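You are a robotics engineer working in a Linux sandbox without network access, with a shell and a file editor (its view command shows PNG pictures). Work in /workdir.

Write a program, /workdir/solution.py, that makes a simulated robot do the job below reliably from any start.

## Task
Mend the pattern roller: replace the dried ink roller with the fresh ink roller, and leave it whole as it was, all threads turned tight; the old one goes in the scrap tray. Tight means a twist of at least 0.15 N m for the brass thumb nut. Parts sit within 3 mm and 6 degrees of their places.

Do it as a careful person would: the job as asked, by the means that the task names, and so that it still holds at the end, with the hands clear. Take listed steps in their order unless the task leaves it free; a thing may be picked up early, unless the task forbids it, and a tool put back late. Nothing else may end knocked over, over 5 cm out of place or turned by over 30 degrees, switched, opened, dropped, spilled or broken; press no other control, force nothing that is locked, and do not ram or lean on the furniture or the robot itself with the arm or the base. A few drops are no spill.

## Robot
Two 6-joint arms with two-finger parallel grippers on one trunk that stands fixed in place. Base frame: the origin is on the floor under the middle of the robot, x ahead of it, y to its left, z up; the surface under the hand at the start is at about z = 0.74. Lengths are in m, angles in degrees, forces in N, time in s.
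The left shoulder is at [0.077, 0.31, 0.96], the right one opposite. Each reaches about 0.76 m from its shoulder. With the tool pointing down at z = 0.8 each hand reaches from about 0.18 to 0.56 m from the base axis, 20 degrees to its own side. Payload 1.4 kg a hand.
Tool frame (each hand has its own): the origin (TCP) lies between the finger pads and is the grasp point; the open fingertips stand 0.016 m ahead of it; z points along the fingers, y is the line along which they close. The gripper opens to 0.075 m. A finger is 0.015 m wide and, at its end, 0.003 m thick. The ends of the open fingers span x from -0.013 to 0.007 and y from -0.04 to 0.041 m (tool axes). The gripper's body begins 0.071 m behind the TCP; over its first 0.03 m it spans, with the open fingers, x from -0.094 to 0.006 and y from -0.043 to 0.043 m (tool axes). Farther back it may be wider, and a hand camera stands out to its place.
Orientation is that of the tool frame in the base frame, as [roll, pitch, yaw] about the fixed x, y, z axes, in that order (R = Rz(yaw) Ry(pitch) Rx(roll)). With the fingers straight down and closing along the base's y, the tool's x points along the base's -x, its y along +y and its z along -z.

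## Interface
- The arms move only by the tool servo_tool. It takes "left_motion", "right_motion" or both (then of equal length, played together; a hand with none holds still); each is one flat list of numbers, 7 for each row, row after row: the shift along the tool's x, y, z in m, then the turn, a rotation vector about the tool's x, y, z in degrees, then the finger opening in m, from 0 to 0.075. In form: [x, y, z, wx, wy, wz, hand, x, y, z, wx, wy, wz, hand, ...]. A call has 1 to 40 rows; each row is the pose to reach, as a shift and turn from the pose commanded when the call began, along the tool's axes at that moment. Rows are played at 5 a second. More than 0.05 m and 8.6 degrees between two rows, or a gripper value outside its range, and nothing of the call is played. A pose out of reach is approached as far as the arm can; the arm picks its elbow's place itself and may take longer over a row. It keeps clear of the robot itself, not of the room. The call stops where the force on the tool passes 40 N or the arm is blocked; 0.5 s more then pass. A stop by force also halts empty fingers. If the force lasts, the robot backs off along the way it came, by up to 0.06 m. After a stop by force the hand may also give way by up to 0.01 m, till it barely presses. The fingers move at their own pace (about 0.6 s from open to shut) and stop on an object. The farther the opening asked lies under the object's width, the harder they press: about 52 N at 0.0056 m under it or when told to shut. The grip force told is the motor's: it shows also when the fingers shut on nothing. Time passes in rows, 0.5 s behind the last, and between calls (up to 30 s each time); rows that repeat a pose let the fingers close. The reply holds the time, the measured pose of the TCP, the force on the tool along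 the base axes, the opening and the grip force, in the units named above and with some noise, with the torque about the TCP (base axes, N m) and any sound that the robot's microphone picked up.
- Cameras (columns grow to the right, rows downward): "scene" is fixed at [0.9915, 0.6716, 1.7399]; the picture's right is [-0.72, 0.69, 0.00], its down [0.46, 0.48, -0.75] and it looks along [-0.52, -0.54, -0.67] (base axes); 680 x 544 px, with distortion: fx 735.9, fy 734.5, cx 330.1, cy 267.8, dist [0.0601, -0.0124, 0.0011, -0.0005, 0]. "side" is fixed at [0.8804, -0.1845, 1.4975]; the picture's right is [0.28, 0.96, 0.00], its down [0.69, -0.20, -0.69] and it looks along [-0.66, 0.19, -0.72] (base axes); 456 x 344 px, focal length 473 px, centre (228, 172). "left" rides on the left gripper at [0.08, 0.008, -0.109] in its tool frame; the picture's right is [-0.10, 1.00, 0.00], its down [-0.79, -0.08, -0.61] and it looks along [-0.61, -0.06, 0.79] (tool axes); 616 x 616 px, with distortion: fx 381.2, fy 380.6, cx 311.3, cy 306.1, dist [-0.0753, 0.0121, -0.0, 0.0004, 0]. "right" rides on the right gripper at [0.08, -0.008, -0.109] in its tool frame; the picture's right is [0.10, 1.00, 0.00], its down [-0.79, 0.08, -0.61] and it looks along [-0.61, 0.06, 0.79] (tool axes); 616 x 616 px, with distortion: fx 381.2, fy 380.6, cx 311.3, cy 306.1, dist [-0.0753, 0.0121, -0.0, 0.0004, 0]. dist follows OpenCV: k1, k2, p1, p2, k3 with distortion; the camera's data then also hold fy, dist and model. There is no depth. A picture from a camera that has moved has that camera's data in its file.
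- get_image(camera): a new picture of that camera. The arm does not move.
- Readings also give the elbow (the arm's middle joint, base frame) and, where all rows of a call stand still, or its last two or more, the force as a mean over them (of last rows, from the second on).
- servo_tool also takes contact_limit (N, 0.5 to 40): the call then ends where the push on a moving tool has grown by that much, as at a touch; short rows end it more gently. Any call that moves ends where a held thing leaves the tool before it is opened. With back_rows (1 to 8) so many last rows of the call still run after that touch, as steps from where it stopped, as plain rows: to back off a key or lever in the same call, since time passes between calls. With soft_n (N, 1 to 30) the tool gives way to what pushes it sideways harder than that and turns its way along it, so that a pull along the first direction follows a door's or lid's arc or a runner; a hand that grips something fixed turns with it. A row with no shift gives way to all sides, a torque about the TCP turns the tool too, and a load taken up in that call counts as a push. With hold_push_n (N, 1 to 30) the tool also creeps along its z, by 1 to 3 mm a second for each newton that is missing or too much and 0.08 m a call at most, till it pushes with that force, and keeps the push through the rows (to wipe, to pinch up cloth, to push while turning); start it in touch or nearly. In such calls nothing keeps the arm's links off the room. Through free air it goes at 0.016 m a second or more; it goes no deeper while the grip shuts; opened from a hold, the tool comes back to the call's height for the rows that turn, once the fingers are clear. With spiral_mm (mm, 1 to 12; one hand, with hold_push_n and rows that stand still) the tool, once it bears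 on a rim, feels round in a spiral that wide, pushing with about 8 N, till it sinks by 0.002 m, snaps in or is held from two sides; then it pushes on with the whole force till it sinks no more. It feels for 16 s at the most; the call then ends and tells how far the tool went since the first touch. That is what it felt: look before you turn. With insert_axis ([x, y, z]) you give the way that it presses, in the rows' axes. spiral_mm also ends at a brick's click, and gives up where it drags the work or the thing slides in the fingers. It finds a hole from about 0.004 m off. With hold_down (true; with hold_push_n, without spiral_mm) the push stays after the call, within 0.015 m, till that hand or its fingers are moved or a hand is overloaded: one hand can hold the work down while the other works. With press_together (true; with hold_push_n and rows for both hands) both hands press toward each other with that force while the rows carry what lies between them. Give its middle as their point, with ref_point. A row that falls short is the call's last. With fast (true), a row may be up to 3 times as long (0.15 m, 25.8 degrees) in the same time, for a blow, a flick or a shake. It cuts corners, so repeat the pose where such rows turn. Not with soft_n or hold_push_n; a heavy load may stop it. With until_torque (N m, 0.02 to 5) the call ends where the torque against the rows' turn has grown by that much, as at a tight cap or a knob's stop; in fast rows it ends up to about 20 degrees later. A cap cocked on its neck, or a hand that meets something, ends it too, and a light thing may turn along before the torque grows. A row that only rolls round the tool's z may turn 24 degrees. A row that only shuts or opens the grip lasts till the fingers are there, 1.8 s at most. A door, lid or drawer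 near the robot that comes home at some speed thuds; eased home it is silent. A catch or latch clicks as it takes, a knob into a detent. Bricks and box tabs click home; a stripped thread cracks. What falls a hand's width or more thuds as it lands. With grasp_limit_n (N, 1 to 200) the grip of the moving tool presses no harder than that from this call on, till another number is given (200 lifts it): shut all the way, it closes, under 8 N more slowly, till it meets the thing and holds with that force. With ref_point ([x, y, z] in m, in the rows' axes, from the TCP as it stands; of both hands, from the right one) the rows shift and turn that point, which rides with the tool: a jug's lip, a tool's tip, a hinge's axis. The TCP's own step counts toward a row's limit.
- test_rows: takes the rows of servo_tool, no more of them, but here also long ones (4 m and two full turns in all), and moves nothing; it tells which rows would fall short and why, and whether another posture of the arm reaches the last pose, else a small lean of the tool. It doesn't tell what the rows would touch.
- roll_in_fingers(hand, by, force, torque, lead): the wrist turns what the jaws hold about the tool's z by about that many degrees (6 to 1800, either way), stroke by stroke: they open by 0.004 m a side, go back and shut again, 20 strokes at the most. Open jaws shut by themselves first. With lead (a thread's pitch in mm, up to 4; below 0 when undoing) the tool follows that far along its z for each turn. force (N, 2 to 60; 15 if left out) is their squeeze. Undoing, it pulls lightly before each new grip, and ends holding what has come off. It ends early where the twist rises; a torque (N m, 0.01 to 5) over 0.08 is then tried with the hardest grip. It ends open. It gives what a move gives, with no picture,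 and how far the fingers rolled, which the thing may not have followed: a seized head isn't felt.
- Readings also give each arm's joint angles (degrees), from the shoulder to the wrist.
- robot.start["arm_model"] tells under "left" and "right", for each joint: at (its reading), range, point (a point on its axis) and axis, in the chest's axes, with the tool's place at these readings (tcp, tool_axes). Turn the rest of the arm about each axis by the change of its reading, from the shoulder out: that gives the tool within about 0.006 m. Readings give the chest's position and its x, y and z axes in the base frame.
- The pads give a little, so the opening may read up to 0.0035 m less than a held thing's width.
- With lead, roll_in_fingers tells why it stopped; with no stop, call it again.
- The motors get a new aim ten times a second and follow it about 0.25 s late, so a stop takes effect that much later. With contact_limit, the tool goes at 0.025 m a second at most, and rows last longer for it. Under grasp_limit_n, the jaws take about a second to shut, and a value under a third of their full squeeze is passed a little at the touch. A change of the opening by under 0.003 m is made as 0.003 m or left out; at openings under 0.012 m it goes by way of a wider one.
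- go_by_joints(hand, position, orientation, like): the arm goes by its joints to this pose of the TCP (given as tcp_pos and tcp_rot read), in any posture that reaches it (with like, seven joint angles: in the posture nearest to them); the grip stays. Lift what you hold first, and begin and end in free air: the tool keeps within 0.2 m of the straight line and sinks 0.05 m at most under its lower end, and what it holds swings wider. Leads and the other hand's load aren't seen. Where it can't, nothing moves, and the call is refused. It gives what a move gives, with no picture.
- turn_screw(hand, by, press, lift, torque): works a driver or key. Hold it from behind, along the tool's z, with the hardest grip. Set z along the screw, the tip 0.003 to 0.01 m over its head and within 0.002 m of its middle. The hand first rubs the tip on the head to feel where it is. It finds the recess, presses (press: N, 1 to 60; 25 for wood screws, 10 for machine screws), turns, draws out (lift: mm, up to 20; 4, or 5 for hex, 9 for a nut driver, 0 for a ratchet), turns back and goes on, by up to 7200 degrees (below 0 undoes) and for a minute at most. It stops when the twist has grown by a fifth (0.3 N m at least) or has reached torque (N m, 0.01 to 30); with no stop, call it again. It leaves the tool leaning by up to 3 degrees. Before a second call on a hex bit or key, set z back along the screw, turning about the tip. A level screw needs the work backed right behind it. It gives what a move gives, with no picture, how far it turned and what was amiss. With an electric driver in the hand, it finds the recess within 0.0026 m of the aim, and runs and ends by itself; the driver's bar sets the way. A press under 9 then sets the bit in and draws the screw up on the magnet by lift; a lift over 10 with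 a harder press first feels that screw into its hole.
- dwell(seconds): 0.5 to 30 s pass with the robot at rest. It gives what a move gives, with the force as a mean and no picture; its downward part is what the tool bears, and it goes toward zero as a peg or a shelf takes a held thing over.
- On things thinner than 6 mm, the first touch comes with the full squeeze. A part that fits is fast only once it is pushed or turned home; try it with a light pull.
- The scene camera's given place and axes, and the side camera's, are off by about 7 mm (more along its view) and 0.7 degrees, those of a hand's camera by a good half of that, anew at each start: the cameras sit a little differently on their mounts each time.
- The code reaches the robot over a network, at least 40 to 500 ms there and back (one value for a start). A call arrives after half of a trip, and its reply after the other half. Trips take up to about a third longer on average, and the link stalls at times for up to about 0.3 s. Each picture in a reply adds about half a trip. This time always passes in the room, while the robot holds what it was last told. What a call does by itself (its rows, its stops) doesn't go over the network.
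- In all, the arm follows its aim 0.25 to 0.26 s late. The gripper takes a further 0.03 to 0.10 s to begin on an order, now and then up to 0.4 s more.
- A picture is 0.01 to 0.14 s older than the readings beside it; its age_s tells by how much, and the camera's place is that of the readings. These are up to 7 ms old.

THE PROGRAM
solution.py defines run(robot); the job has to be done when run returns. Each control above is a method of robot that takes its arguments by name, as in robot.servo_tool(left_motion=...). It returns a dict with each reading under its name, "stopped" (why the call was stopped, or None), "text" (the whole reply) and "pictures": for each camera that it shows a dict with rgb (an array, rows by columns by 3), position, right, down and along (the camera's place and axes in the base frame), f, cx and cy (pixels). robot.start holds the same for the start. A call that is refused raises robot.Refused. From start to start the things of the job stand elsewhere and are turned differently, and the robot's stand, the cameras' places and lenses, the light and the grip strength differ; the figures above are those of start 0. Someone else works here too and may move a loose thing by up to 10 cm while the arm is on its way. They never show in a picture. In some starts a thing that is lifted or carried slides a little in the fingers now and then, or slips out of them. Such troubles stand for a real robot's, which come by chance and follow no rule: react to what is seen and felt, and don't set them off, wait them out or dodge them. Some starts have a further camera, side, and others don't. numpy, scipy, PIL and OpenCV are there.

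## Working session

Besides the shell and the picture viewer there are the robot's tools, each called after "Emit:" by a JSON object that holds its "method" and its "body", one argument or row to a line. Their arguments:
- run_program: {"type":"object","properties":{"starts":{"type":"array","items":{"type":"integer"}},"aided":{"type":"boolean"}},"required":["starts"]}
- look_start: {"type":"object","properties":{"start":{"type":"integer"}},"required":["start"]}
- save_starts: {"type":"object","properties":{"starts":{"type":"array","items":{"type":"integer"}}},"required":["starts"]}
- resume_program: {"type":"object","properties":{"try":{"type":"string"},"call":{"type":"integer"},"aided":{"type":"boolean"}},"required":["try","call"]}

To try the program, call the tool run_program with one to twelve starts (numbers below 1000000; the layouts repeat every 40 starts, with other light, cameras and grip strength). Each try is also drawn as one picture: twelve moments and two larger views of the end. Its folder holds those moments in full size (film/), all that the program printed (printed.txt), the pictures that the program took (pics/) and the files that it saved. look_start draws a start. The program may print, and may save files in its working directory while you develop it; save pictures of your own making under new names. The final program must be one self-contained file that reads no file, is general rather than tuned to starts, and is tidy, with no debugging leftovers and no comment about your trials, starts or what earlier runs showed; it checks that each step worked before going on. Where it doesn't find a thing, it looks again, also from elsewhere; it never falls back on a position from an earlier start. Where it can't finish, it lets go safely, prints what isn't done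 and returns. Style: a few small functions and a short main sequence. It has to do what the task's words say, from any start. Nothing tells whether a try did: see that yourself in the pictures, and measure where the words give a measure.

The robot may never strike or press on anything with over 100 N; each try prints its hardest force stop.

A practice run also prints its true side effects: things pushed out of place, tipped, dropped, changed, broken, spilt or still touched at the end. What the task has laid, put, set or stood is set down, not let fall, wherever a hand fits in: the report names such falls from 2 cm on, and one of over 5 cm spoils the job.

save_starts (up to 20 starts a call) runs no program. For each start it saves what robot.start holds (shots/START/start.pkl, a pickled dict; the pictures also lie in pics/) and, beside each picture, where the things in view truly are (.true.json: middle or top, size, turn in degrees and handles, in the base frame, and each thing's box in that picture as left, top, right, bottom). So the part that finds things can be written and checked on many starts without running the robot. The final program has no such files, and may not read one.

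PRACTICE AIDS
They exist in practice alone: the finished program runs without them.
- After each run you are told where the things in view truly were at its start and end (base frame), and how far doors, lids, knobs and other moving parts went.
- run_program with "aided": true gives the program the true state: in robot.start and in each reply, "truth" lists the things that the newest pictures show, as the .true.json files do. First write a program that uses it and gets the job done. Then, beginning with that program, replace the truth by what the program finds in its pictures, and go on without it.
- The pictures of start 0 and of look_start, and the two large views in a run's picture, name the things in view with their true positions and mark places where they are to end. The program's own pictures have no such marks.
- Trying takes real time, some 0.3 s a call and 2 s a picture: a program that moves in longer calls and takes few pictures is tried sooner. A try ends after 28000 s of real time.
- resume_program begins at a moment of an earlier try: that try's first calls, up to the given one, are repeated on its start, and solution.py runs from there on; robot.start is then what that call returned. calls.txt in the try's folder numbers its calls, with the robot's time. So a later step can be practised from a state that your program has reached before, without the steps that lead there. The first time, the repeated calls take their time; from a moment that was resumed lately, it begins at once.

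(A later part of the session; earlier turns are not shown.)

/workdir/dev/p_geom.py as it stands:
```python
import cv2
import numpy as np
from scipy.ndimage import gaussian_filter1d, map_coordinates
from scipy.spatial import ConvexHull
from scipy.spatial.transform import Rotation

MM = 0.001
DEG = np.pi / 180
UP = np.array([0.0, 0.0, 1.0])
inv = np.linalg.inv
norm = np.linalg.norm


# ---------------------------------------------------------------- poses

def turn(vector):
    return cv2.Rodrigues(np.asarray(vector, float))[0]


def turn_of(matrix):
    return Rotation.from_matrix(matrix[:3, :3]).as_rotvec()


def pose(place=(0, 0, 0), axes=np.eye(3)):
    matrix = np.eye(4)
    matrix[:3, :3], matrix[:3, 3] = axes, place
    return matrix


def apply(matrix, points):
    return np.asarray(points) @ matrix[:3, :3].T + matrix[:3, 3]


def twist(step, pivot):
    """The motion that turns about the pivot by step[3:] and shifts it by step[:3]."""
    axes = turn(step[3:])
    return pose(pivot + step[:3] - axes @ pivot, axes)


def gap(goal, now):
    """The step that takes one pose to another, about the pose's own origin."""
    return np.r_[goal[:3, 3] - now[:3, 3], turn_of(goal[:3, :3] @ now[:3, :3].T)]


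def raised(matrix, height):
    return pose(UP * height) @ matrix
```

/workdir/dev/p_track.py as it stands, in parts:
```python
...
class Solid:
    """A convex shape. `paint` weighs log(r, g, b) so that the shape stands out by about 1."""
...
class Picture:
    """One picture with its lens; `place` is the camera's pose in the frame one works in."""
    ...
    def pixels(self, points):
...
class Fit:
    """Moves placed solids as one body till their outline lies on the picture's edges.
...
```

```bash
cd /workdir; cat > dev/p_model.py <<'E'
# ---------------------------------------------------------------- the things, in the work frame
# Its origin lies on the board's top under the ink roller's axle, y runs from handle to wheel.
# Shapes are given in mm.

TEAL, PURPLE, RED = np.array([[-1, 0.5, 0.5], [0, -1.2, 1.2], [1, -0.5, -0.5]])
WOOD, BROWN, BRASS = np.array([[1.7, 1.7, -3.4], [1.2, -0.2, -2], [0, 1.2, -1.2]])
WHITE, DARK, SHADE = np.array([[-0.6, 1, 0], [-0.4, -0.4, -0.4], [0, -1, -1]])
HERE = np.eye(4)


def prism(outline, low, high):
    return np.vstack([np.c_[outline, np.full(len(outline), z)] for z in (low, high)]) * MM


def box(x0, x1, y0, y1, low, high):
    return prism([(x0, y0), (x1, y0), (x1, y1), (x0, y1)], low, high)


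def arc(radius, x=0, y=0, start=0, end=352.5):
    angles = np.arange(start, end + 1, 7.5) * DEG
    return np.c_[x + radius * np.cos(angles), y + radius * np.sin(angles)]


def disc(radius, height, y=0):
    return prism(arc(radius, 0, y), height - 0.01, height)


TABLE = -9 * MM
STUD = np.array([0, -44.6, 0]) * MM
CHEEK = np.vstack([arc(8, 8, 51.8, 0, 90), arc(8, -8, 51.8, 90, 180), arc(16, 0, -48.6, 180, 360)])
BOARD = [Solid(box(-160, 39.8, -271.2, 168.8, -9, 0), WOOD, 0.3),
         Solid(box(-115.4, -65.5, -75.1, -68.4, 0, 7.7), BROWN),
         Solid(box(-115.4, -65.5, 5.3, 12, 0, 7.7), BROWN),
         Solid(prism(arc(3.5, -80.4, 119.1), 0, 11), BROWN, 2)]
FRAME = [Solid(disc(25.3, 33.5, 44), WHITE), Solid(prism(arc(28, 0, 44), 8, 33)),
         Solid(prism(CHEEK, 0, 6)), Solid(box(-12, 12, -156, -32, 8, 34))]
SHAPES = {
    "plate": [Solid(prism(CHEEK, -3, 3), TEAL), Solid(disc(3.1, 3), SHADE, 2), Solid(disc(3.1, 3, 44), SHADE, 2)],
    "nut": [Solid(prism(arc(11.7), -5, 5), BRASS)],
}
HOMES = {"plate": pose(UP * 39 * MM), "nut": pose(STUD + UP * 47 * MM)}


E
cat > dev/p_hand.py <<'E'
# ---------------------------------------------------------------- the hands

JOINTS = [0, 1, 3, 4, 5, 6]
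MOUNTS = {"left": pose([0.08, 0.008, -0.1094], turn(np.array([-28.43, -31.38, 91.76]) * DEG)),
          "right": pose([0.08, -0.008, -0.1094], turn(np.array([-30.56, -27.73, 81.09]) * DEG))}
FINGER = np.array([(-32.09, 1.14, -16.14), (-17.22, 0.13, 0.37), (-4.6, 0.15, 14.4), (5.81, 0.17, 14.34),
                   (6.42, 2.71, 14.49), (6.64, 7.55, -13.21), (6.76, 20.94, -45.44),
                   (7, 30, -65), (-45, 2, -60)]) * MM
PINCH = np.array([-1, 0, 9.5]) * MM


def tool(point, yaw, lean):
    """The tool's pose with the pinch at this point; it leans about the line the fingers close along."""
    axes = turn([0, 0, yaw * DEG]) @ turn([0, -lean * DEG, 0]) @ np.diag([-1.0, 1, -1])
    return pose(point - axes @ PINCH, axes)


def fingers(opening):
    return [(FINGER + [0, opening / 2, 0]) * [1, sign, 1] for sign in (1, -1)]


class FingerEdge:
    """A finger's outline as the hand's camera sees it."""
    paint, weight = DARK, 1.0

    def __init__(self, points):
        self.points = points[:7][::-1] if points[0, 1] > 0 else points[:7]

    def rim(self, place, eye):
        return np.c_[0:6, 1:7]

    def hides(self, place, eye, points):
        return np.zeros(len(points), bool)


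class Linkage:
    """One arm's joints, for telling what it reaches."""

    def __init__(self, start, side, work):
        model = start["arm_model"][side]
        chest = inv(work) @ pose(start["chest position"], np.transpose(start["chest axes"]))
        self.rest, self.range = np.radians(model["at"])[JOINTS], np.radians(model["range"])[JOINTS]
        self.points = apply(chest, np.array(model["point"])[JOINTS])
        self.axes = np.array(model["axis"])[JOINTS] @ chest[:3, :3].T
        self.axes /= norm(self.axes, axis=1)[:, None]
        self.tool = chest @ pose(model["tcp"], Rotation.from_matrix(np.transpose(model["tool_axes"])).as_matrix())

    def forward(self, angles):
        motion, axes, points = HERE, [], []
        for axis, point, angle in zip(self.axes, self.points, angles - self.rest):
            axes.append(motion[:3, :3] @ axis)
            points.append(apply(motion, point))
            motion = motion @ twist(np.r_[0, 0, 0, axis * angle], point)
        place = motion @ self.tool
        return place, np.c_[np.cross(axes, place[:3, 3] - points), axes].T

    def spare(self, goal):
        """Degrees left to the nearest joint limit or to a stretched elbow; below 0 if out of reach."""
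        angles, scale = self.rest, np.repeat([1, 0.2], 3)
        for _ in range(25):
            place, slopes = self.forward(angles)
            miss, slopes = gap(goal, place) * scale, slopes * scale[:, None]
            if norm(miss) < 0.3 * MM:
                room = np.r_[angles - self.range[:, 0], self.range[:, 1] - angles] / DEG
                return min(room.min(), (angles[2] / DEG - 25) / 2)
            step = np.linalg.solve(slopes.T @ slopes + 1e-4 * np.eye(6), slopes.T @ miss)
            angles = np.clip(angles + step * min(1, 0.6 / abs(step).max()), *self.range.T)
        return -1.0


def shifted(place, step):
    return twist(np.asarray(step, float), place[:3, 3]) @ place


class Hand:
    """One hand. `read` is its pose by the motors, `error` what its camera adds to that."""

    def __init__(self, robot, side, work):
        self.robot, self.side, self.work, self.reply = robot, side, work, robot.start
        self.linkage = Linkage(robot.start, side, work)
        self.mount, self.error = MOUNTS[side], np.zeros(6)
        self.aim, self.grip = self.read, self.opening

    @property
    def read(self):
        axes = Rotation.from_euler("xyz", self.reply[self.side + "_tcp_rot"], degrees=True).as_matrix()
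        return inv(self.work) @ pose(self.reply[self.side + "_tcp_pos"], axes)

    @property
    def place(self):
        return shifted(self.read, self.error)

    @property
    def opening(self):
        return min(self.reply[self.side + "_opening"], 0.075)

    def command(self, place):
        return shifted(place, -self.error)

    def play(self, aims, **options):
        rows = []
        for aim in aims:
            step = inv(self.aim) @ aim
            rows += [*step[:3, 3], *turn_of(step) / DEG, self.grip]
        self.reply = self.robot.servo_tool(**{self.side + "_motion": [float(v) for v in rows]}, **options)
        short = self.reply["stopped"] or any("out of reach" in key for key in self.reply)
        self.aim = self.read if short else aims[-1]
        return not short

    def steer(self, aim, speed=0.1, rest=3, **options):
        """Eases the command along a straight line to this one."""
        step = gap(aim, self.aim)
        count = int(np.ceil(1.6 * max(norm(step[:3]) * 5 / speed, norm(step[3:]) / (8 * DEG), 0.5)))
        count = min(count, 40 - rest)
        shares = (1 - np.cos(np.arange(1, count + 1) * np.pi / count)) / 2
        return self.play([shifted(self.aim, step * share) for share in shares] + [aim] * rest, **options)

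    def go(self, place, **options):
        return self.steer(self.command(place), **options)

    def shift(self, vector, **options):
        return self.steer(pose(vector) @ self.aim, **options)

    def settle(self, place, within=0.6 * MM, tries=6):
        """Corrects the command till the hand has truly come to rest at this place."""
        for _ in range(tries):
            miss = gap(place, self.place)
            if norm(miss[:3] * [1, 1, 0.6]) < within and norm(miss[3:]) < 1.2 * DEG:
                return True
            self.steer(shifted(self.aim, 0.6 * miss))
        return False

    def set_grip(self, opening, force=None):
        self.grip = opening
        self.play([self.aim] * (5 if force else 3), **({"grasp_limit_n": force} if force else {}))

    def picture(self):
        picture = Picture(self.robot.get_image(camera=self.side)["pictures"][self.side])
        picture.place = self.mount
        return picture

    def calibrate(self):
        """Finds how the camera sits on the gripper from the outline of the fingers."""
        picture = self.picture()
        edges = [(FingerEdge(points), HERE) for points in fingers(self.opening)]
        fit = Fit(picture, edges, self.mount[:3, 3], [5 * MM] * 3 + [0.15 * DEG] * 3, 36)
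        if fit.match > 0.7:
            self.mount = inv(fit.motion) @ self.mount
        return fit.match > 0.7

    def view(self):
        """A picture placed in the work frame, with the gripper masked out."""
        picture = self.picture()
        for points in fingers(self.opening):
            cv2.fillPoly(picture.free, [picture.pixels(points).round().astype(np.int32)], 0)
        picture.free[400:] = 0
        picture.free = cv2.erode(picture.free, np.ones((7, 7), np.uint8))
        picture.place = self.place @ self.mount
        return picture


E
cat > dev/rec.py <<'E'

# ---- development only: records every call
import pickle as _pk
_run=run
NOTES=[]
class _Rec:
    def __init__(s,robot): s._r=robot; s.start=robot.start; s.Refused=robot.Refused; s.log=[('start',{},robot.start)]
    def __getattr__(s,name):
        f=getattr(s._r,name)
        def call(**kw):
            try: r=f(**kw)
            except s._r.Refused as e: s.log.append((name,kw,e.args)); raise
            s.log.append((name,kw,r)); return r
        return call
_R=[None]
def note(*a):
    NOTES.append('%3d '%(len(_R[0].log)-1)+' '.join(np.array2string(x,precision=2,suppress_small=True,max_line_width=200) if isinstance(x,np.ndarray) else ('%.2f'%x if isinstance(x,float) else str(x)) for x in a))
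def mmdeg(g): return np.r_[g[:3]*1000,g[3:]/DEG]
def run(robot):
    _R[0]=r=_Rec(robot)
    try: _run(r)
    finally:
        open('notes.txt','w').write('\n'.join(NOTES)+'\n')
        for _,_,x in r.log:
            if isinstance(x,dict):
                for p in x['pictures'].values(): p['rgb']=None
        _pk.dump(r.log,open('log.pkl','wb'))
E
cat > dev/e4.py <<'E'
def placed(things): return [(s,HERE) for s in BOARD+FRAME]+[(s,p) for n,p in things.items() for s in SHAPES[n]]
def look(h,things,reach=12,tag=''):
    pic=h.view(); k=reach/12
    f=Fit(pic,placed(things),h.place[:3,3],[3*MM*k]*3+[1*DEG*k]*3,reach)
    pic.place=inv(f.motion)@pic.place; h.error=gap(inv(f.motion)@h.place,h.read)
    note('look',tag,f.match,f.seen,mmdeg(h.error),'pinch',apply(h.place,PINCH)*1000); return pic
def ft(h): return np.array(h.reply[h.side+'_ft_force']),np.array(h.reply[h.side+'_wrist_torque']),h.opening*1000,h.reply[h.side+'_gripper_force'],h.reply['stopped'],[(k,v) for k,v in h.reply.items() if not k.startswith(('left_','right_','chest','left joints','right joints')) and k not in('text','pictures','truth','stopped','clock')]
def begin(robot,side):
    th={t['name']:t for t in robot.start['truth']}
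    c=np.array(th['side plate']['centre']); W=pose([c[0],c[1]+.002,.749])
    H={s:Hand(robot,s,W) for s in('left','right')}
    for s,k in(('left',1),('right',-1)):
        if s!=side: H[s].steer(inv(W)@tool([.27,k*.33,.96],0,0),speed=.2)
    return H[side]
def run(robot):
    h=begin(robot,'left'); things=dict(HOMES)
    h.go(tool(np.array([-.06,0,.13]),-45,15),speed=.2); note('cal',h.calibrate()); look(h,things,40)
    for lean in (0,25):
        P=np.array([-.09,.06,.03]); h.grip=.03; h.go(tool(P,-60,lean)); look(h,things)
        h.go(tool(P*[1,1,0],-60,lean),speed=.01,contact_limit=6,rest=0); note('touch',*ft(h)); h.reply=robot.dwell(seconds=.5);note(*ft(h)); look(h,things)
        note('tips',np.array([apply(h.place,f[2:5])[:,2] for f in fingers(h.opening)])*1000)
        h.shift([0,0,.04])
    h.grip=.036; h.go(tool(np.array([-.05,0,.09]),-60,20))
    N=STUD+UP*.051
    h.go(tool(N+UP*.02,-80,20)); look(h,things); h.go(tool(N+UP*.008,-80,20)); look(h,things)
    for k in range(10):
        h.go(tool(N,-80,20),speed=.03); note(h.settle(tool(N,-80,20),1*MM)); 
        pic=look(h,{'plate':HOMES['plate']})
        f=Fit(pic,[(s,things['nut']) for s in SHAPES['nut']],things['nut'][:3,3],[.2*MM,.2*MM,3*MM,1e-4,1e-4,1e-4],6); things['nut']=f.motion@things['nut']; note('nut',things['nut'][:3,3]*1000,f.match)
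        N=things['nut'][:3,3]+UP*.004
        h.set_grip(0,20); note('grip',*ft(h))
        for a,b in((-80,-70),(-70,10)):
            h.play([h.command(tool(N,y,20)) for y in np.linspace(a,b,2+(b-a)//8)[1:]]); note('turn',*ft(h))
        h.set_grip(.036)
        h.play([h.command(tool(N,y,20)) for y in np.linspace(10,-80,13)[1:]])
E
cat dev/p_geom.py dev/p_track.py dev/p_model.py dev/p_hand.py dev/e4.py dev/rec.py > solution.py
cat > dev/last.sh <<'E'
ls -d /workdir/runs/* | tail -${1:-1}
E
cat > dev/t9.py <<'E'
import pickle,sys
exec(open('/workdir/solution.py').read())
d=pickle.load(open('shots/3/start.pkl','rb'))
class R: 
    start=d
    def get_image(s,camera): return d
for side in('left','right'):
    h=Hand(R(),side,pose([.37,.05,.749])); print(h.calibrate(),mmdeg(gap(h.mount,pickle.load(open('dev/fing.pkl','rb'))[1][3,side])),h.linkage.spare(tool(np.array([0,0,.05]),0,10)))
E
python3 dev/t9.py
```

```text
True [ 0.0163951   0.7263116   0.34952907  0.16695789 -0.13106145  0.23580626] 35.613453659338624
True [ 0.19011243  1.21372865  0.2576747   0.26580166 -0.13746703  0.3806904 ] 22.326041477788053
```

```bash
cd /workdir; ls; ls dev runs; wc -l dev/*.py; cat dev/p_geom.py dev/p_model.py
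```

```text
dev
pics
runs
shots
solution.py
start0
tab.py
v
dev:
ba.py
base.py
e1.py
e2.py
e3.py
e4.py
fing.pkl
geo.py
kin.py
last.sh
model0.py
mont.py
p_geom.py
p_hand.py
p_model.py
p_track.py
rec.py
t1.py
t2.py
t3.py
t4.py
t5.py
t6.py
t7.py
t8.py
t9.py
views.pkl
vis0.py

runs:
003_start0
004_start0
005_start1
005_start10
005_start24
005_start3
006_start1
006_start10
   36 dev/ba.py
   32 dev/base.py
   25 dev/e1.py
   30 dev/e2.py
   30 dev/e3.py
   35 dev/e4.py
   22 dev/geo.py
   35 dev/kin.py
   17 dev/model0.py
   12 dev/mont.py
   48 dev/p_geom.py
  161 dev/p_hand.py
   43 dev/p_model.py
  190 dev/p_track.py
   27 dev/rec.py
   16 dev/t1.py
   16 dev/t2.py
   18 dev/t3.py
   11 dev/t4.py
   13 dev/t5.py
   53 dev/t6.py
   28 dev/t7.py
    6 dev/t8.py
    8 dev/t9.py
   22 dev/vis0.py
  934 total
import cv2
import numpy as np
from scipy.ndimage import gaussian_filter1d, map_coordinates
from scipy.spatial import ConvexHull
from scipy.spatial.transform import Rotation

MM = 0.001
DEG = np.pi / 180
UP = np.array([0.0, 0.0, 1.0])
inv = np.linalg.inv
norm = np.linalg.norm


# ---------------------------------------------------------------- poses

def turn(vector):
    return cv2.Rodrigues(np.asarray(vector, float))[0]


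def turn_of(matrix):
    return Rotation.from_matrix(matrix[:3, :3]).as_rotvec()


def pose(place=(0, 0, 0), axes=np.eye(3)):
    matrix = np.eye(4)
    matrix[:3, :3], matrix[:3, 3] = axes, place
    return matrix


def apply(matrix, points):
    return np.asarray(points) @ matrix[:3, :3].T + matrix[:3, 3]


def twist(step, pivot):
    """The motion that turns about the pivot by step[3:] and shifts it by step[:3]."""
    axes = turn(step[3:])
    return pose(pivot + step[:3] - axes @ pivot, axes)


def gap(goal, now):
    """The step that takes one pose to another, about the pose's own origin."""
    return np.r_[goal[:3, 3] - now[:3, 3], turn_of(goal[:3, :3] @ now[:3, :3].T)]


def raised(matrix, height):
    return pose(UP * height) @ matrix


# ---------------------------------------------------------------- the things, in the work frame
# Its origin lies on the board's top under the ink roller's axle, y runs from handle to wheel.
# Shapes are given in mm.

TEAL, PURPLE, RED = np.array([[-1, 0.5, 0.5], [0, -1.2, 1.2], [1, -0.5, -0.5]])
WOOD, BROWN, BRASS = np.array([[1.7, 1.7, -3.4], [1.2, -0.2, -2], [0, 1.2, -1.2]])
WHITE, DARK, SHADE = np.array([[-0.6, 1, 0], [-0.4, -0.4, -0.4], [0, -1, -1]])
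HERE = np.eye(4)


def prism(outline, low, high):
    return np.vstack([np.c_[outline, np.full(len(outline), z)] for z in (low, high)]) * MM


def box(x0, x1, y0, y1, low, high):
    return prism([(x0, y0), (x1, y0), (x1, y1), (x0, y1)], low, high)


def arc(radius, x=0, y=0, start=0, end=352.5):
    angles = np.arange(start, end + 1, 7.5) * DEG
    return np.c_[x + radius * np.cos(angles), y + radius * np.sin(angles)]


def disc(radius, height, y=0):
    return prism(arc(radius, 0, y), height - 0.01, height)


TABLE = -9 * MM
STUD = np.array([0, -44.6, 0]) * MM
CHEEK = np.vstack([arc(8, 8, 51.8, 0, 90), arc(8, -8, 51.8, 90, 180), arc(16, 0, -48.6, 180, 360)])
BOARD = [Solid(box(-160, 39.8, -271.2, 168.8, -9, 0), WOOD, 0.3),
         Solid(box(-115.4, -65.5, -75.1, -68.4, 0, 7.7), BROWN),
         Solid(box(-115.4, -65.5, 5.3, 12, 0, 7.7), BROWN),
         Solid(prism(arc(3.5, -80.4, 119.1), 0, 11), BROWN, 2)]
FRAME = [Solid(disc(25.3, 33.5, 44), WHITE), Solid(prism(arc(28, 0, 44), 8, 33)),
         Solid(prism(CHEEK, 0, 6)), Solid(box(-12, 12, -156, -32, 8, 34))]
SHAPES = {
    "plate": [Solid(prism(CHEEK, -3, 3), TEAL), Solid(disc(3.1, 3), SHADE, 2), Solid(disc(3.1, 3, 44), SHADE, 2)],
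    "nut": [Solid(prism(arc(11.7), -5, 5), BRASS)],
}
HOMES = {"plate": pose(UP * 39 * MM), "nut": pose(STUD + UP * 47 * MM)}
```

```bash
cd /workdir; cat dev/p_track.py
```

```text
# ---------------------------------------------------------------- fitting shapes to pictures

class Solid:
    """A convex shape. `paint` weighs log(r, g, b) so that the shape stands out by about 1."""

    def __init__(self, points, paint=None, weight=1.0):
        self.points, self.paint, self.weight = np.array(points, float), paint, weight
        self.faces = np.unique(ConvexHull(self.points).equations.round(7), axis=0)

    def rim(self, place, eye):
        """Pairs of corner numbers round the outline, as seen from above."""
        rays = apply(place, self.points) - eye
        flat = rays[:, :2] / np.maximum(-rays[:, 2:], MM)
        ring = ConvexHull(flat).vertices
        return np.c_[ring, np.roll(ring, -1)]

    def hides(self, place, eye, points):
        eye, points = apply(inv(place), eye), apply(inv(place), points)
        depth = points @ self.faces[:, :3].T + self.faces[:, 3] + 0.3 * MM
        rate = (eye - points) @ self.faces[:, :3].T + 1e-12
        cross = -depth / rate
        enter = np.where(rate < 0, cross, 0).max(1)
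        return np.maximum(enter, 0) < np.where(rate > 0, cross, 1).min(1)


class Picture:
    """One picture with its lens; `place` is the camera's pose in the frame one works in."""

    def __init__(self, data):
        self.rgb = data["rgb"].astype(np.float32)
        self.log = np.log(cv2.GaussianBlur(self.rgb, (0, 0), 0.8) + 12)
        self.focus = np.array([data["f"], data.get("fy", data["f"])])
        self.centre = np.array([data["cx"], data["cy"]])
        self.dist = np.array(data.get("dist", np.zeros(5)), float)
        axes = np.array([data["right"], data["down"], data["along"]]).T
        self.place = pose(data["position"], Rotation.from_matrix(axes).as_matrix())
        self.free = np.ones(self.rgb.shape[:2], np.uint8)

    def pixels(self, points):
        local = apply(inv(self.place), points)
        x, y = np.moveaxis(local[..., :2] / np.maximum(local[..., 2:], MM), -1, 0).clip(-1.5, 1.5)
        k1, k2, p1, p2, k3 = self.dist
        r = x * x + y * y
        gain = 1 + r * (k1 + r * (k2 + r * k3))
        bent = [x * gain + 2 * p1 * x * y + p2 * (r + 2 * x * x),
                y * gain + p1 * (r + 2 * y * y) + 2 * p2 * x * y]
        return np.stack(bent, -1) * self.focus + self.centre

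    def on_level(self, pixels, height):
        """Where the rays through these pixels meet a level plane."""
        flat = (np.reshape(pixels, (-1, 1, 2)) - self.centre) / self.focus
        flat = cv2.undistortPoints(flat, np.eye(3), self.dist).reshape(-1, 2)
        rays = np.c_[flat, np.ones(len(flat))] @ self.place[:3, :3].T
        eye = self.place[:3, 3]
        return eye + rays * ((height - eye[2]) / np.minimum(rays[:, 2], -0.02))[:, None]

    def shows(self, pixels, margin=4):
        size = np.array(self.free.shape[::-1])
        u, v = np.clip(pixels, 0, size - 1).astype(int).T
        return ((pixels > margin) & (pixels < size - 1 - margin)).all(1) & (self.free[v, u] > 0)

    @staticmethod
    def read(image, pixels):
        u, v = np.moveaxis(pixels.astype(np.float32), -1, 0)
        return cv2.remap(image, u, v, cv2.INTER_LINEAR, borderMode=cv2.BORDER_REPLICATE)


class Outline:
    """Points along the visible outline of placed solids, with their outward normals in a picture."""

    def __init__(self, picture, solids, others=(), spacing=3.0):
        eye, rows = picture.place[:3, 3], []
        for number, (solid, place) in enumerate(solids):
            if solid.paint is None:
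                continue
            pairs = solid.rim(place, eye)
            a, b = apply(place, solid.points[pairs.T])
            length = norm(b - a, axis=1) / norm((a + b) / 2 - eye, axis=1) * picture.focus[0]
            ends = np.r_[0, np.cumsum(length)]
            at = np.arange(spacing / 2, ends[-1], spacing)
            side = np.searchsorted(ends, at) - 1
            share = (at - ends[side]) / length[side]
            along = (b - a)[side]
            rows.append(np.c_[a[side] + along * share[:, None], along / norm(along, axis=1)[:, None],
                              np.tile([*solid.paint, solid.weight, number], (len(at), 1)),
                              pairs[side], share])
        rows = np.vstack(rows)
        rows = rows[picture.shows(picture.pixels(rows[:, :3]))]
        self.count = np.bincount(rows[:, 10].astype(int), minlength=len(solids))
        for solid, place in [*solids, *others]:
            if len(rows):
                rows = rows[~solid.hides(place, eye, rows[:, :3])]
        self.points, self.paint, self.weight = rows[:, :3], rows[:, 6:9], rows[:, 9]
        self.number, self.source = rows[:, 10].astype(int), rows[:, 11:]
        self.pixels = picture.pixels(self.points)
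        along = picture.pixels(self.points + rows[:, 3:6] * 1e-5) - self.pixels
        self.normal = np.c_[-along[:, 1], along[:, 0]] / (norm(along, axis=1)[:, None] + 1e-12)
        self.picture = picture

    def slopes(self, pivot):
        """How far each point moves outward, in pixels, for each part of a twist about the pivot."""
        moved = [self.picture.pixels(apply(twist(step, pivot), self.points)) for step in np.eye(6) * 1e-5]
        return np.einsum("knc,nc->nk", moved - self.pixels, self.normal) / 1e-5

    def across(self, image, offsets):
        pixels = self.pixels[:, None] + self.normal[:, None] * offsets[..., None]
        return self.picture.read(image, pixels)

    def contrast(self, reach):
        """How much each place across the outline looks like the solid's edge, from 0 to 1."""
        offsets = np.arange(-reach - 2.0, reach + 3)
        level = np.einsum("ntc,nc->nt", self.across(self.picture.log, offsets), self.paint)
        free = self.across(self.picture.free, offsets)
        return ((level[:, :-4] - level[:, 4:]) * free[:, :-4] * free[:, 4:] * 1.5 - 0.2).clip(0, 1)

    def edges(self):
        """The edge's offset at each point to a fraction of a pixel, and how clear that edge is."""
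        offsets = np.arange(-5, 5.1, 0.5)
        strip = gaussian_filter1d(self.across(self.picture.rgb, offsets), 1.2, axis=1)
        level = np.einsum("ntc,nc->nt", np.log(strip + 12), self.paint)
        change = strip[:, 2:] - strip[:, :-2]
        strength = norm(change, axis=2) * ((level[:, :-4] - level[:, 4:]) * 3).clip(0, 1)[
            :, np.r_[0, :len(offsets) - 4, -1]]
        rows = np.arange(len(strip))
        best = 3 + (strength * np.exp(-(offsets[1:-1] / 4) ** 2))[:, 3:-3].argmax(1)
        a, b, c = (norm(change[rows, best + k], axis=1) for k in (-1, 0, 1))
        shift = ((a - c) / np.minimum(2 * (a - 2 * b + c), -1e-6)).clip(-1, 1)
        drop = level[rows, best - 3] - level[rows, best + 5]
        return offsets[best + 1] + shift * 0.5, (drop * 3 - 0.5).clip(0, 1)


def search(outline, slopes, spread, reach):
    """The twist that lays the outline best on edges up to `reach` pixels away."""
    score = outline.contrast(reach) * outline.weight[:, None]
    rows, random = np.arange(len(score)), np.random.default_rng(0)
    best, width = np.zeros((1, 6)), reach / 4
    bend = slopes.T @ (slopes * outline.weight[:, None]) / outline.weight.sum()
    while width > 0.8:
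        smooth = np.pad(gaussian_filter1d(score, width, axis=1), ((0, 0), (1, 1)))
        root = np.linalg.cholesky(inv(bend / (1.3 * width) ** 2 + np.diag(spread ** -2.0)))
        for _ in range(3):
            tries = best[random.integers(len(best), size=300)] + random.normal(size=(300, 6)) @ root.T
            tries = np.vstack([best, tries])
            where = (tries @ slopes.T + reach + 1.5).clip(0, 2 * reach + 2).astype(int)
            value = smooth[rows, where].sum(1) * np.exp(-0.01 * ((tries / spread) ** 2).sum(1))
            best = tries[np.argsort(-value)[:12]]
        width /= 1.7
    return best[0]


class Fit:
    """Moves placed solids as one body till their outline lies on the picture's edges.

    `spread` is the expected error of the first guess, as a twist about `pivot`. `motion` is the
    result, `match` the share of the outline that found its edge, `doubt` the error left.
    """

    def __init__(self, picture, solids, pivot, spread, reach=0, others=()):
        spread, self.motion, self.match = np.array(spread, float), np.eye(4), 0.0
        self.doubt, self.seen = spread, 0
        for span, cut in [(reach, 0), (reach // 3, 0), (0, 3.0), (0, 1.8), (0, 1.2)]:
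            if not cut and span < 4:
                continue
            moved = [(solid, self.motion @ place) for solid, place in solids]
            self.outline = outline = Outline(picture, moved, others, 5.0 if span else 2.5)
            if len(outline.points) < 8:
                self.match = 0.0
                return
            centre = apply(self.motion, pivot)
            slopes = outline.slopes(centre)
            if span:
                step = search(outline, slopes, spread, span)
            else:
                step = self.refine(outline, slopes, spread, np.r_[centre - pivot, turn_of(self.motion)], cut)
            self.motion = twist(step, centre) @ self.motion

    def refine(self, outline, slopes, spread, so_far, cut):
        offset, clear = outline.edges()
        step = np.zeros(6)
        for _ in range(6):
            self.miss = offset - slopes @ step
            weight = outline.weight * clear * (1 - (self.miss / cut).clip(-1, 1) ** 2) ** 2
            bend = slopes.T @ (slopes * weight[:, None]) + np.diag(spread ** -2.0)
            step = np.linalg.solve(bend, slopes.T @ (weight * offset) - so_far / spread ** 2)
        self.found = (abs(self.miss) < 1.2) & (clear > 0.3)
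        self.match, self.seen = self.found.mean(), self.found.sum()
        self.doubt = np.sqrt(np.diag(inv(bend)))
        return step
```

```bash
cd /workdir; cat dev/p_hand.py dev/e4.py dev/rec.py
```

```text
# ---------------------------------------------------------------- the hands

JOINTS = [0, 1, 3, 4, 5, 6]
MOUNTS = {"left": pose([0.08, 0.008, -0.1094], turn(np.array([-28.43, -31.38, 91.76]) * DEG)),
          "right": pose([0.08, -0.008, -0.1094], turn(np.array([-30.56, -27.73, 81.09]) * DEG))}
FINGER = np.array([(-32.09, 1.14, -16.14), (-17.22, 0.13, 0.37), (-4.6, 0.15, 14.4), (5.81, 0.17, 14.34),
                   (6.42, 2.71, 14.49), (6.64, 7.55, -13.21), (6.76, 20.94, -45.44),
                   (7, 30, -65), (-45, 2, -60)]) * MM
PINCH = np.array([-1, 0, 9.5]) * MM


def tool(point, yaw, lean):
    """The tool's pose with the pinch at this point; it leans about the line the fingers close along."""
    axes = turn([0, 0, yaw * DEG]) @ turn([0, -lean * DEG, 0]) @ np.diag([-1.0, 1, -1])
    return pose(point - axes @ PINCH, axes)


def fingers(opening):
    return [(FINGER + [0, opening / 2, 0]) * [1, sign, 1] for sign in (1, -1)]


class FingerEdge:
    """A finger's outline as the hand's camera sees it."""
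    paint, weight = DARK, 1.0

    def __init__(self, points):
        self.points = points[:7][::-1] if points[0, 1] > 0 else points[:7]

    def rim(self, place, eye):
        return np.c_[0:6, 1:7]

    def hides(self, place, eye, points):
        return np.zeros(len(points), bool)


class Linkage:
    """One arm's joints, for telling what it reaches."""

    def __init__(self, start, side, work):
        model = start["arm_model"][side]
        chest = inv(work) @ pose(start["chest position"], np.transpose(start["chest axes"]))
        self.rest, self.range = np.radians(model["at"])[JOINTS], np.radians(model["range"])[JOINTS]
        self.points = apply(chest, np.array(model["point"])[JOINTS])
        self.axes = np.array(model["axis"])[JOINTS] @ chest[:3, :3].T
        self.axes /= norm(self.axes, axis=1)[:, None]
        self.tool = chest @ pose(model["tcp"], Rotation.from_matrix(np.transpose(model["tool_axes"])).as_matrix())

    def forward(self, angles):
        motion, axes, points = HERE, [], []
        for axis, point, angle in zip(self.axes, self.points, angles - self.rest):
            axes.append(motion[:3, :3] @ axis)
            points.append(apply(motion, point))
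            motion = motion @ twist(np.r_[0, 0, 0, axis * angle], point)
        place = motion @ self.tool
        return place, np.c_[np.cross(axes, place[:3, 3] - points), axes].T

    def spare(self, goal):
        """Degrees left to the nearest joint limit or to a stretched elbow; below 0 if out of reach."""
        angles, scale = self.rest, np.repeat([1, 0.2], 3)
        for _ in range(25):
            place, slopes = self.forward(angles)
            miss, slopes = gap(goal, place) * scale, slopes * scale[:, None]
            if norm(miss) < 0.3 * MM:
                room = np.r_[angles - self.range[:, 0], self.range[:, 1] - angles] / DEG
                return min(room.min(), (angles[2] / DEG - 25) / 2)
            step = np.linalg.solve(slopes.T @ slopes + 1e-4 * np.eye(6), slopes.T @ miss)
            angles = np.clip(angles + step * min(1, 0.6 / abs(step).max()), *self.range.T)
        return -1.0


def shifted(place, step):
    return twist(np.asarray(step, float), place[:3, 3]) @ place


class Hand:
    """One hand. `read` is its pose by the motors, `error` what its camera adds to that."""

    def __init__(self, robot, side, work):
        self.robot, self.side, self.work, self.reply = robot, side, work, robot.start
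        self.linkage = Linkage(robot.start, side, work)
        self.mount, self.error = MOUNTS[side], np.zeros(6)
        self.aim, self.grip = self.read, self.opening

    @property
    def read(self):
        axes = Rotation.from_euler("xyz", self.reply[self.side + "_tcp_rot"], degrees=True).as_matrix()
        return inv(self.work) @ pose(self.reply[self.side + "_tcp_pos"], axes)

    @property
    def place(self):
        return shifted(self.read, self.error)

    @property
    def opening(self):
        return min(self.reply[self.side + "_opening"], 0.075)

    def command(self, place):
        return shifted(place, -self.error)

    def play(self, aims, **options):
        rows = []
        for aim in aims:
            step = inv(self.aim) @ aim
            rows += [*step[:3, 3], *turn_of(step) / DEG, self.grip]
        self.reply = self.robot.servo_tool(**{self.side + "_motion": [float(v) for v in rows]}, **options)
        short = self.reply["stopped"] or any("out of reach" in key for key in self.reply)
        self.aim = self.read if short else aims[-1]
        return not short

    def steer(self, aim, speed=0.1, rest=3, **options):
        """Eases the command along a straight line to this one."""
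        step = gap(aim, self.aim)
        count = int(np.ceil(1.6 * max(norm(step[:3]) * 5 / speed, norm(step[3:]) / (8 * DEG), 0.5)))
        count = min(count, 40 - rest)
        shares = (1 - np.cos(np.arange(1, count + 1) * np.pi / count)) / 2
        return self.play([shifted(self.aim, step * share) for share in shares] + [aim] * rest, **options)

    def go(self, place, **options):
        return self.steer(self.command(place), **options)

    def shift(self, vector, **options):
        return self.steer(pose(vector) @ self.aim, **options)

    def settle(self, place, within=0.6 * MM, tries=6):
        """Corrects the command till the hand has truly come to rest at this place."""
        for _ in range(tries):
            miss = gap(place, self.place)
            if norm(miss[:3] * [1, 1, 0.6]) < within and norm(miss[3:]) < 1.2 * DEG:
                return True
            self.steer(shifted(self.aim, 0.6 * miss))
        return False

    def set_grip(self, opening, force=None):
        self.grip = opening
        self.play([self.aim] * (5 if force else 3), **({"grasp_limit_n": force} if force else {}))

    def picture(self):
        picture = Picture(self.robot.get_image(camera=self.side)["pictures"][self.side])
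        picture.place = self.mount
        return picture

    def calibrate(self):
        """Finds how the camera sits on the gripper from the outline of the fingers."""
        picture = self.picture()
        edges = [(FingerEdge(points), HERE) for points in fingers(self.opening)]
        fit = Fit(picture, edges, self.mount[:3, 3], [5 * MM] * 3 + [0.15 * DEG] * 3, 36)
        if fit.match > 0.7:
            self.mount = inv(fit.motion) @ self.mount
        return fit.match > 0.7

    def view(self):
        """A picture placed in the work frame, with the gripper masked out."""
        picture = self.picture()
        for points in fingers(self.opening):
            cv2.fillPoly(picture.free, [picture.pixels(points).round().astype(np.int32)], 0)
        picture.free[400:] = 0
        picture.free = cv2.erode(picture.free, np.ones((7, 7), np.uint8))
        picture.place = self.place @ self.mount
        return picture


def placed(things): return [(s,HERE) for s in BOARD+FRAME]+[(s,p) for n,p in things.items() for s in SHAPES[n]]
def look(h,things,reach=12,tag=''):
    pic=h.view(); k=reach/12
    f=Fit(pic,placed(things),h.place[:3,3],[3*MM*k]*3+[1*DEG*k]*3,reach)
    pic.place=inv(f.motion)@pic.place; h.error=gap(inv(f.motion)@h.place,h.read)
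    note('look',tag,f.match,f.seen,mmdeg(h.error),'pinch',apply(h.place,PINCH)*1000); return pic
def ft(h): return np.array(h.reply[h.side+'_ft_force']),np.array(h.reply[h.side+'_wrist_torque']),h.opening*1000,h.reply[h.side+'_gripper_force'],h.reply['stopped'],[(k,v) for k,v in h.reply.items() if not k.startswith(('left_','right_','chest','left joints','right joints')) and k not in('text','pictures','truth','stopped','clock')]
def begin(robot,side):
    th={t['name']:t for t in robot.start['truth']}
    c=np.array(th['side plate']['centre']); W=pose([c[0],c[1]+.002,.749])
    H={s:Hand(robot,s,W) for s in('left','right')}
    for s,k in(('left',1),('right',-1)):
        if s!=side: H[s].steer(inv(W)@tool([.27,k*.33,.96],0,0),speed=.2)
    return H[side]
def run(robot):
    h=begin(robot,'left'); things=dict(HOMES)
    h.go(tool(np.array([-.06,0,.13]),-45,15),speed=.2); note('cal',h.calibrate()); look(h,things,40)
    for lean in (0,25):
        P=np.array([-.09,.06,.03]); h.grip=.03; h.go(tool(P,-60,lean)); look(h,things)
        h.go(tool(P*[1,1,0],-60,lean),speed=.01,contact_limit=6,rest=0); note('touch',*ft(h)); h.reply=robot.dwell(seconds=.5);note(*ft(h)); look(h,things)
        note('tips',np.array([apply(h.place,f[2:5])[:,2] for f in fingers(h.opening)])*1000)
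        h.shift([0,0,.04])
    h.grip=.036; h.go(tool(np.array([-.05,0,.09]),-60,20))
    N=STUD+UP*.051
    h.go(tool(N+UP*.02,-80,20)); look(h,things); h.go(tool(N+UP*.008,-80,20)); look(h,things)
    for k in range(10):
        h.go(tool(N,-80,20),speed=.03); note(h.settle(tool(N,-80,20),1*MM)); 
        pic=look(h,{'plate':HOMES['plate']})
        f=Fit(pic,[(s,things['nut']) for s in SHAPES['nut']],things['nut'][:3,3],[.2*MM,.2*MM,3*MM,1e-4,1e-4,1e-4],6); things['nut']=f.motion@things['nut']; note('nut',things['nut'][:3,3]*1000,f.match)
        N=things['nut'][:3,3]+UP*.004
        h.set_grip(0,20); note('grip',*ft(h))
        for a,b in((-80,-70),(-70,10)):
            h.play([h.command(tool(N,y,20)) for y in np.linspace(a,b,2+(b-a)//8)[1:]]); note('turn',*ft(h))
        h.set_grip(.036)
        h.play([h.command(tool(N,y,20)) for y in np.linspace(10,-80,13)[1:]])

# ---- development only: records every call
import pickle as _pk
_run=run
NOTES=[]
class _Rec:
    def __init__(s,robot): s._r=robot; s.start=robot.start; s.Refused=robot.Refused; s.log=[('start',{},robot.start)]
    def __getattr__(s,name):
        f=getattr(s._r,name)
        def call(**kw):
            try: r=f(**kw)
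            except s._r.Refused as e: s.log.append((name,kw,e.args)); raise
            s.log.append((name,kw,r)); return r
        return call
_R=[None]
def note(*a):
    NOTES.append('%3d '%(len(_R[0].log)-1)+' '.join(np.array2string(x,precision=2,suppress_small=True,max_line_width=200) if isinstance(x,np.ndarray) else ('%.2f'%x if isinstance(x,float) else str(x)) for x in a))
def mmdeg(g): return np.r_[g[:3]*1000,g[3:]/DEG]
def run(robot):
    _R[0]=r=_Rec(robot)
    try: _run(r)
    finally:
        open('notes.txt','w').write('\n'.join(NOTES)+'\n')
        for _,_,x in r.log:
            if isinstance(x,dict):
                for p in x['pictures'].values(): p['rgb']=None
        _pk.dump(r.log,open('log.pkl','wb'))
```

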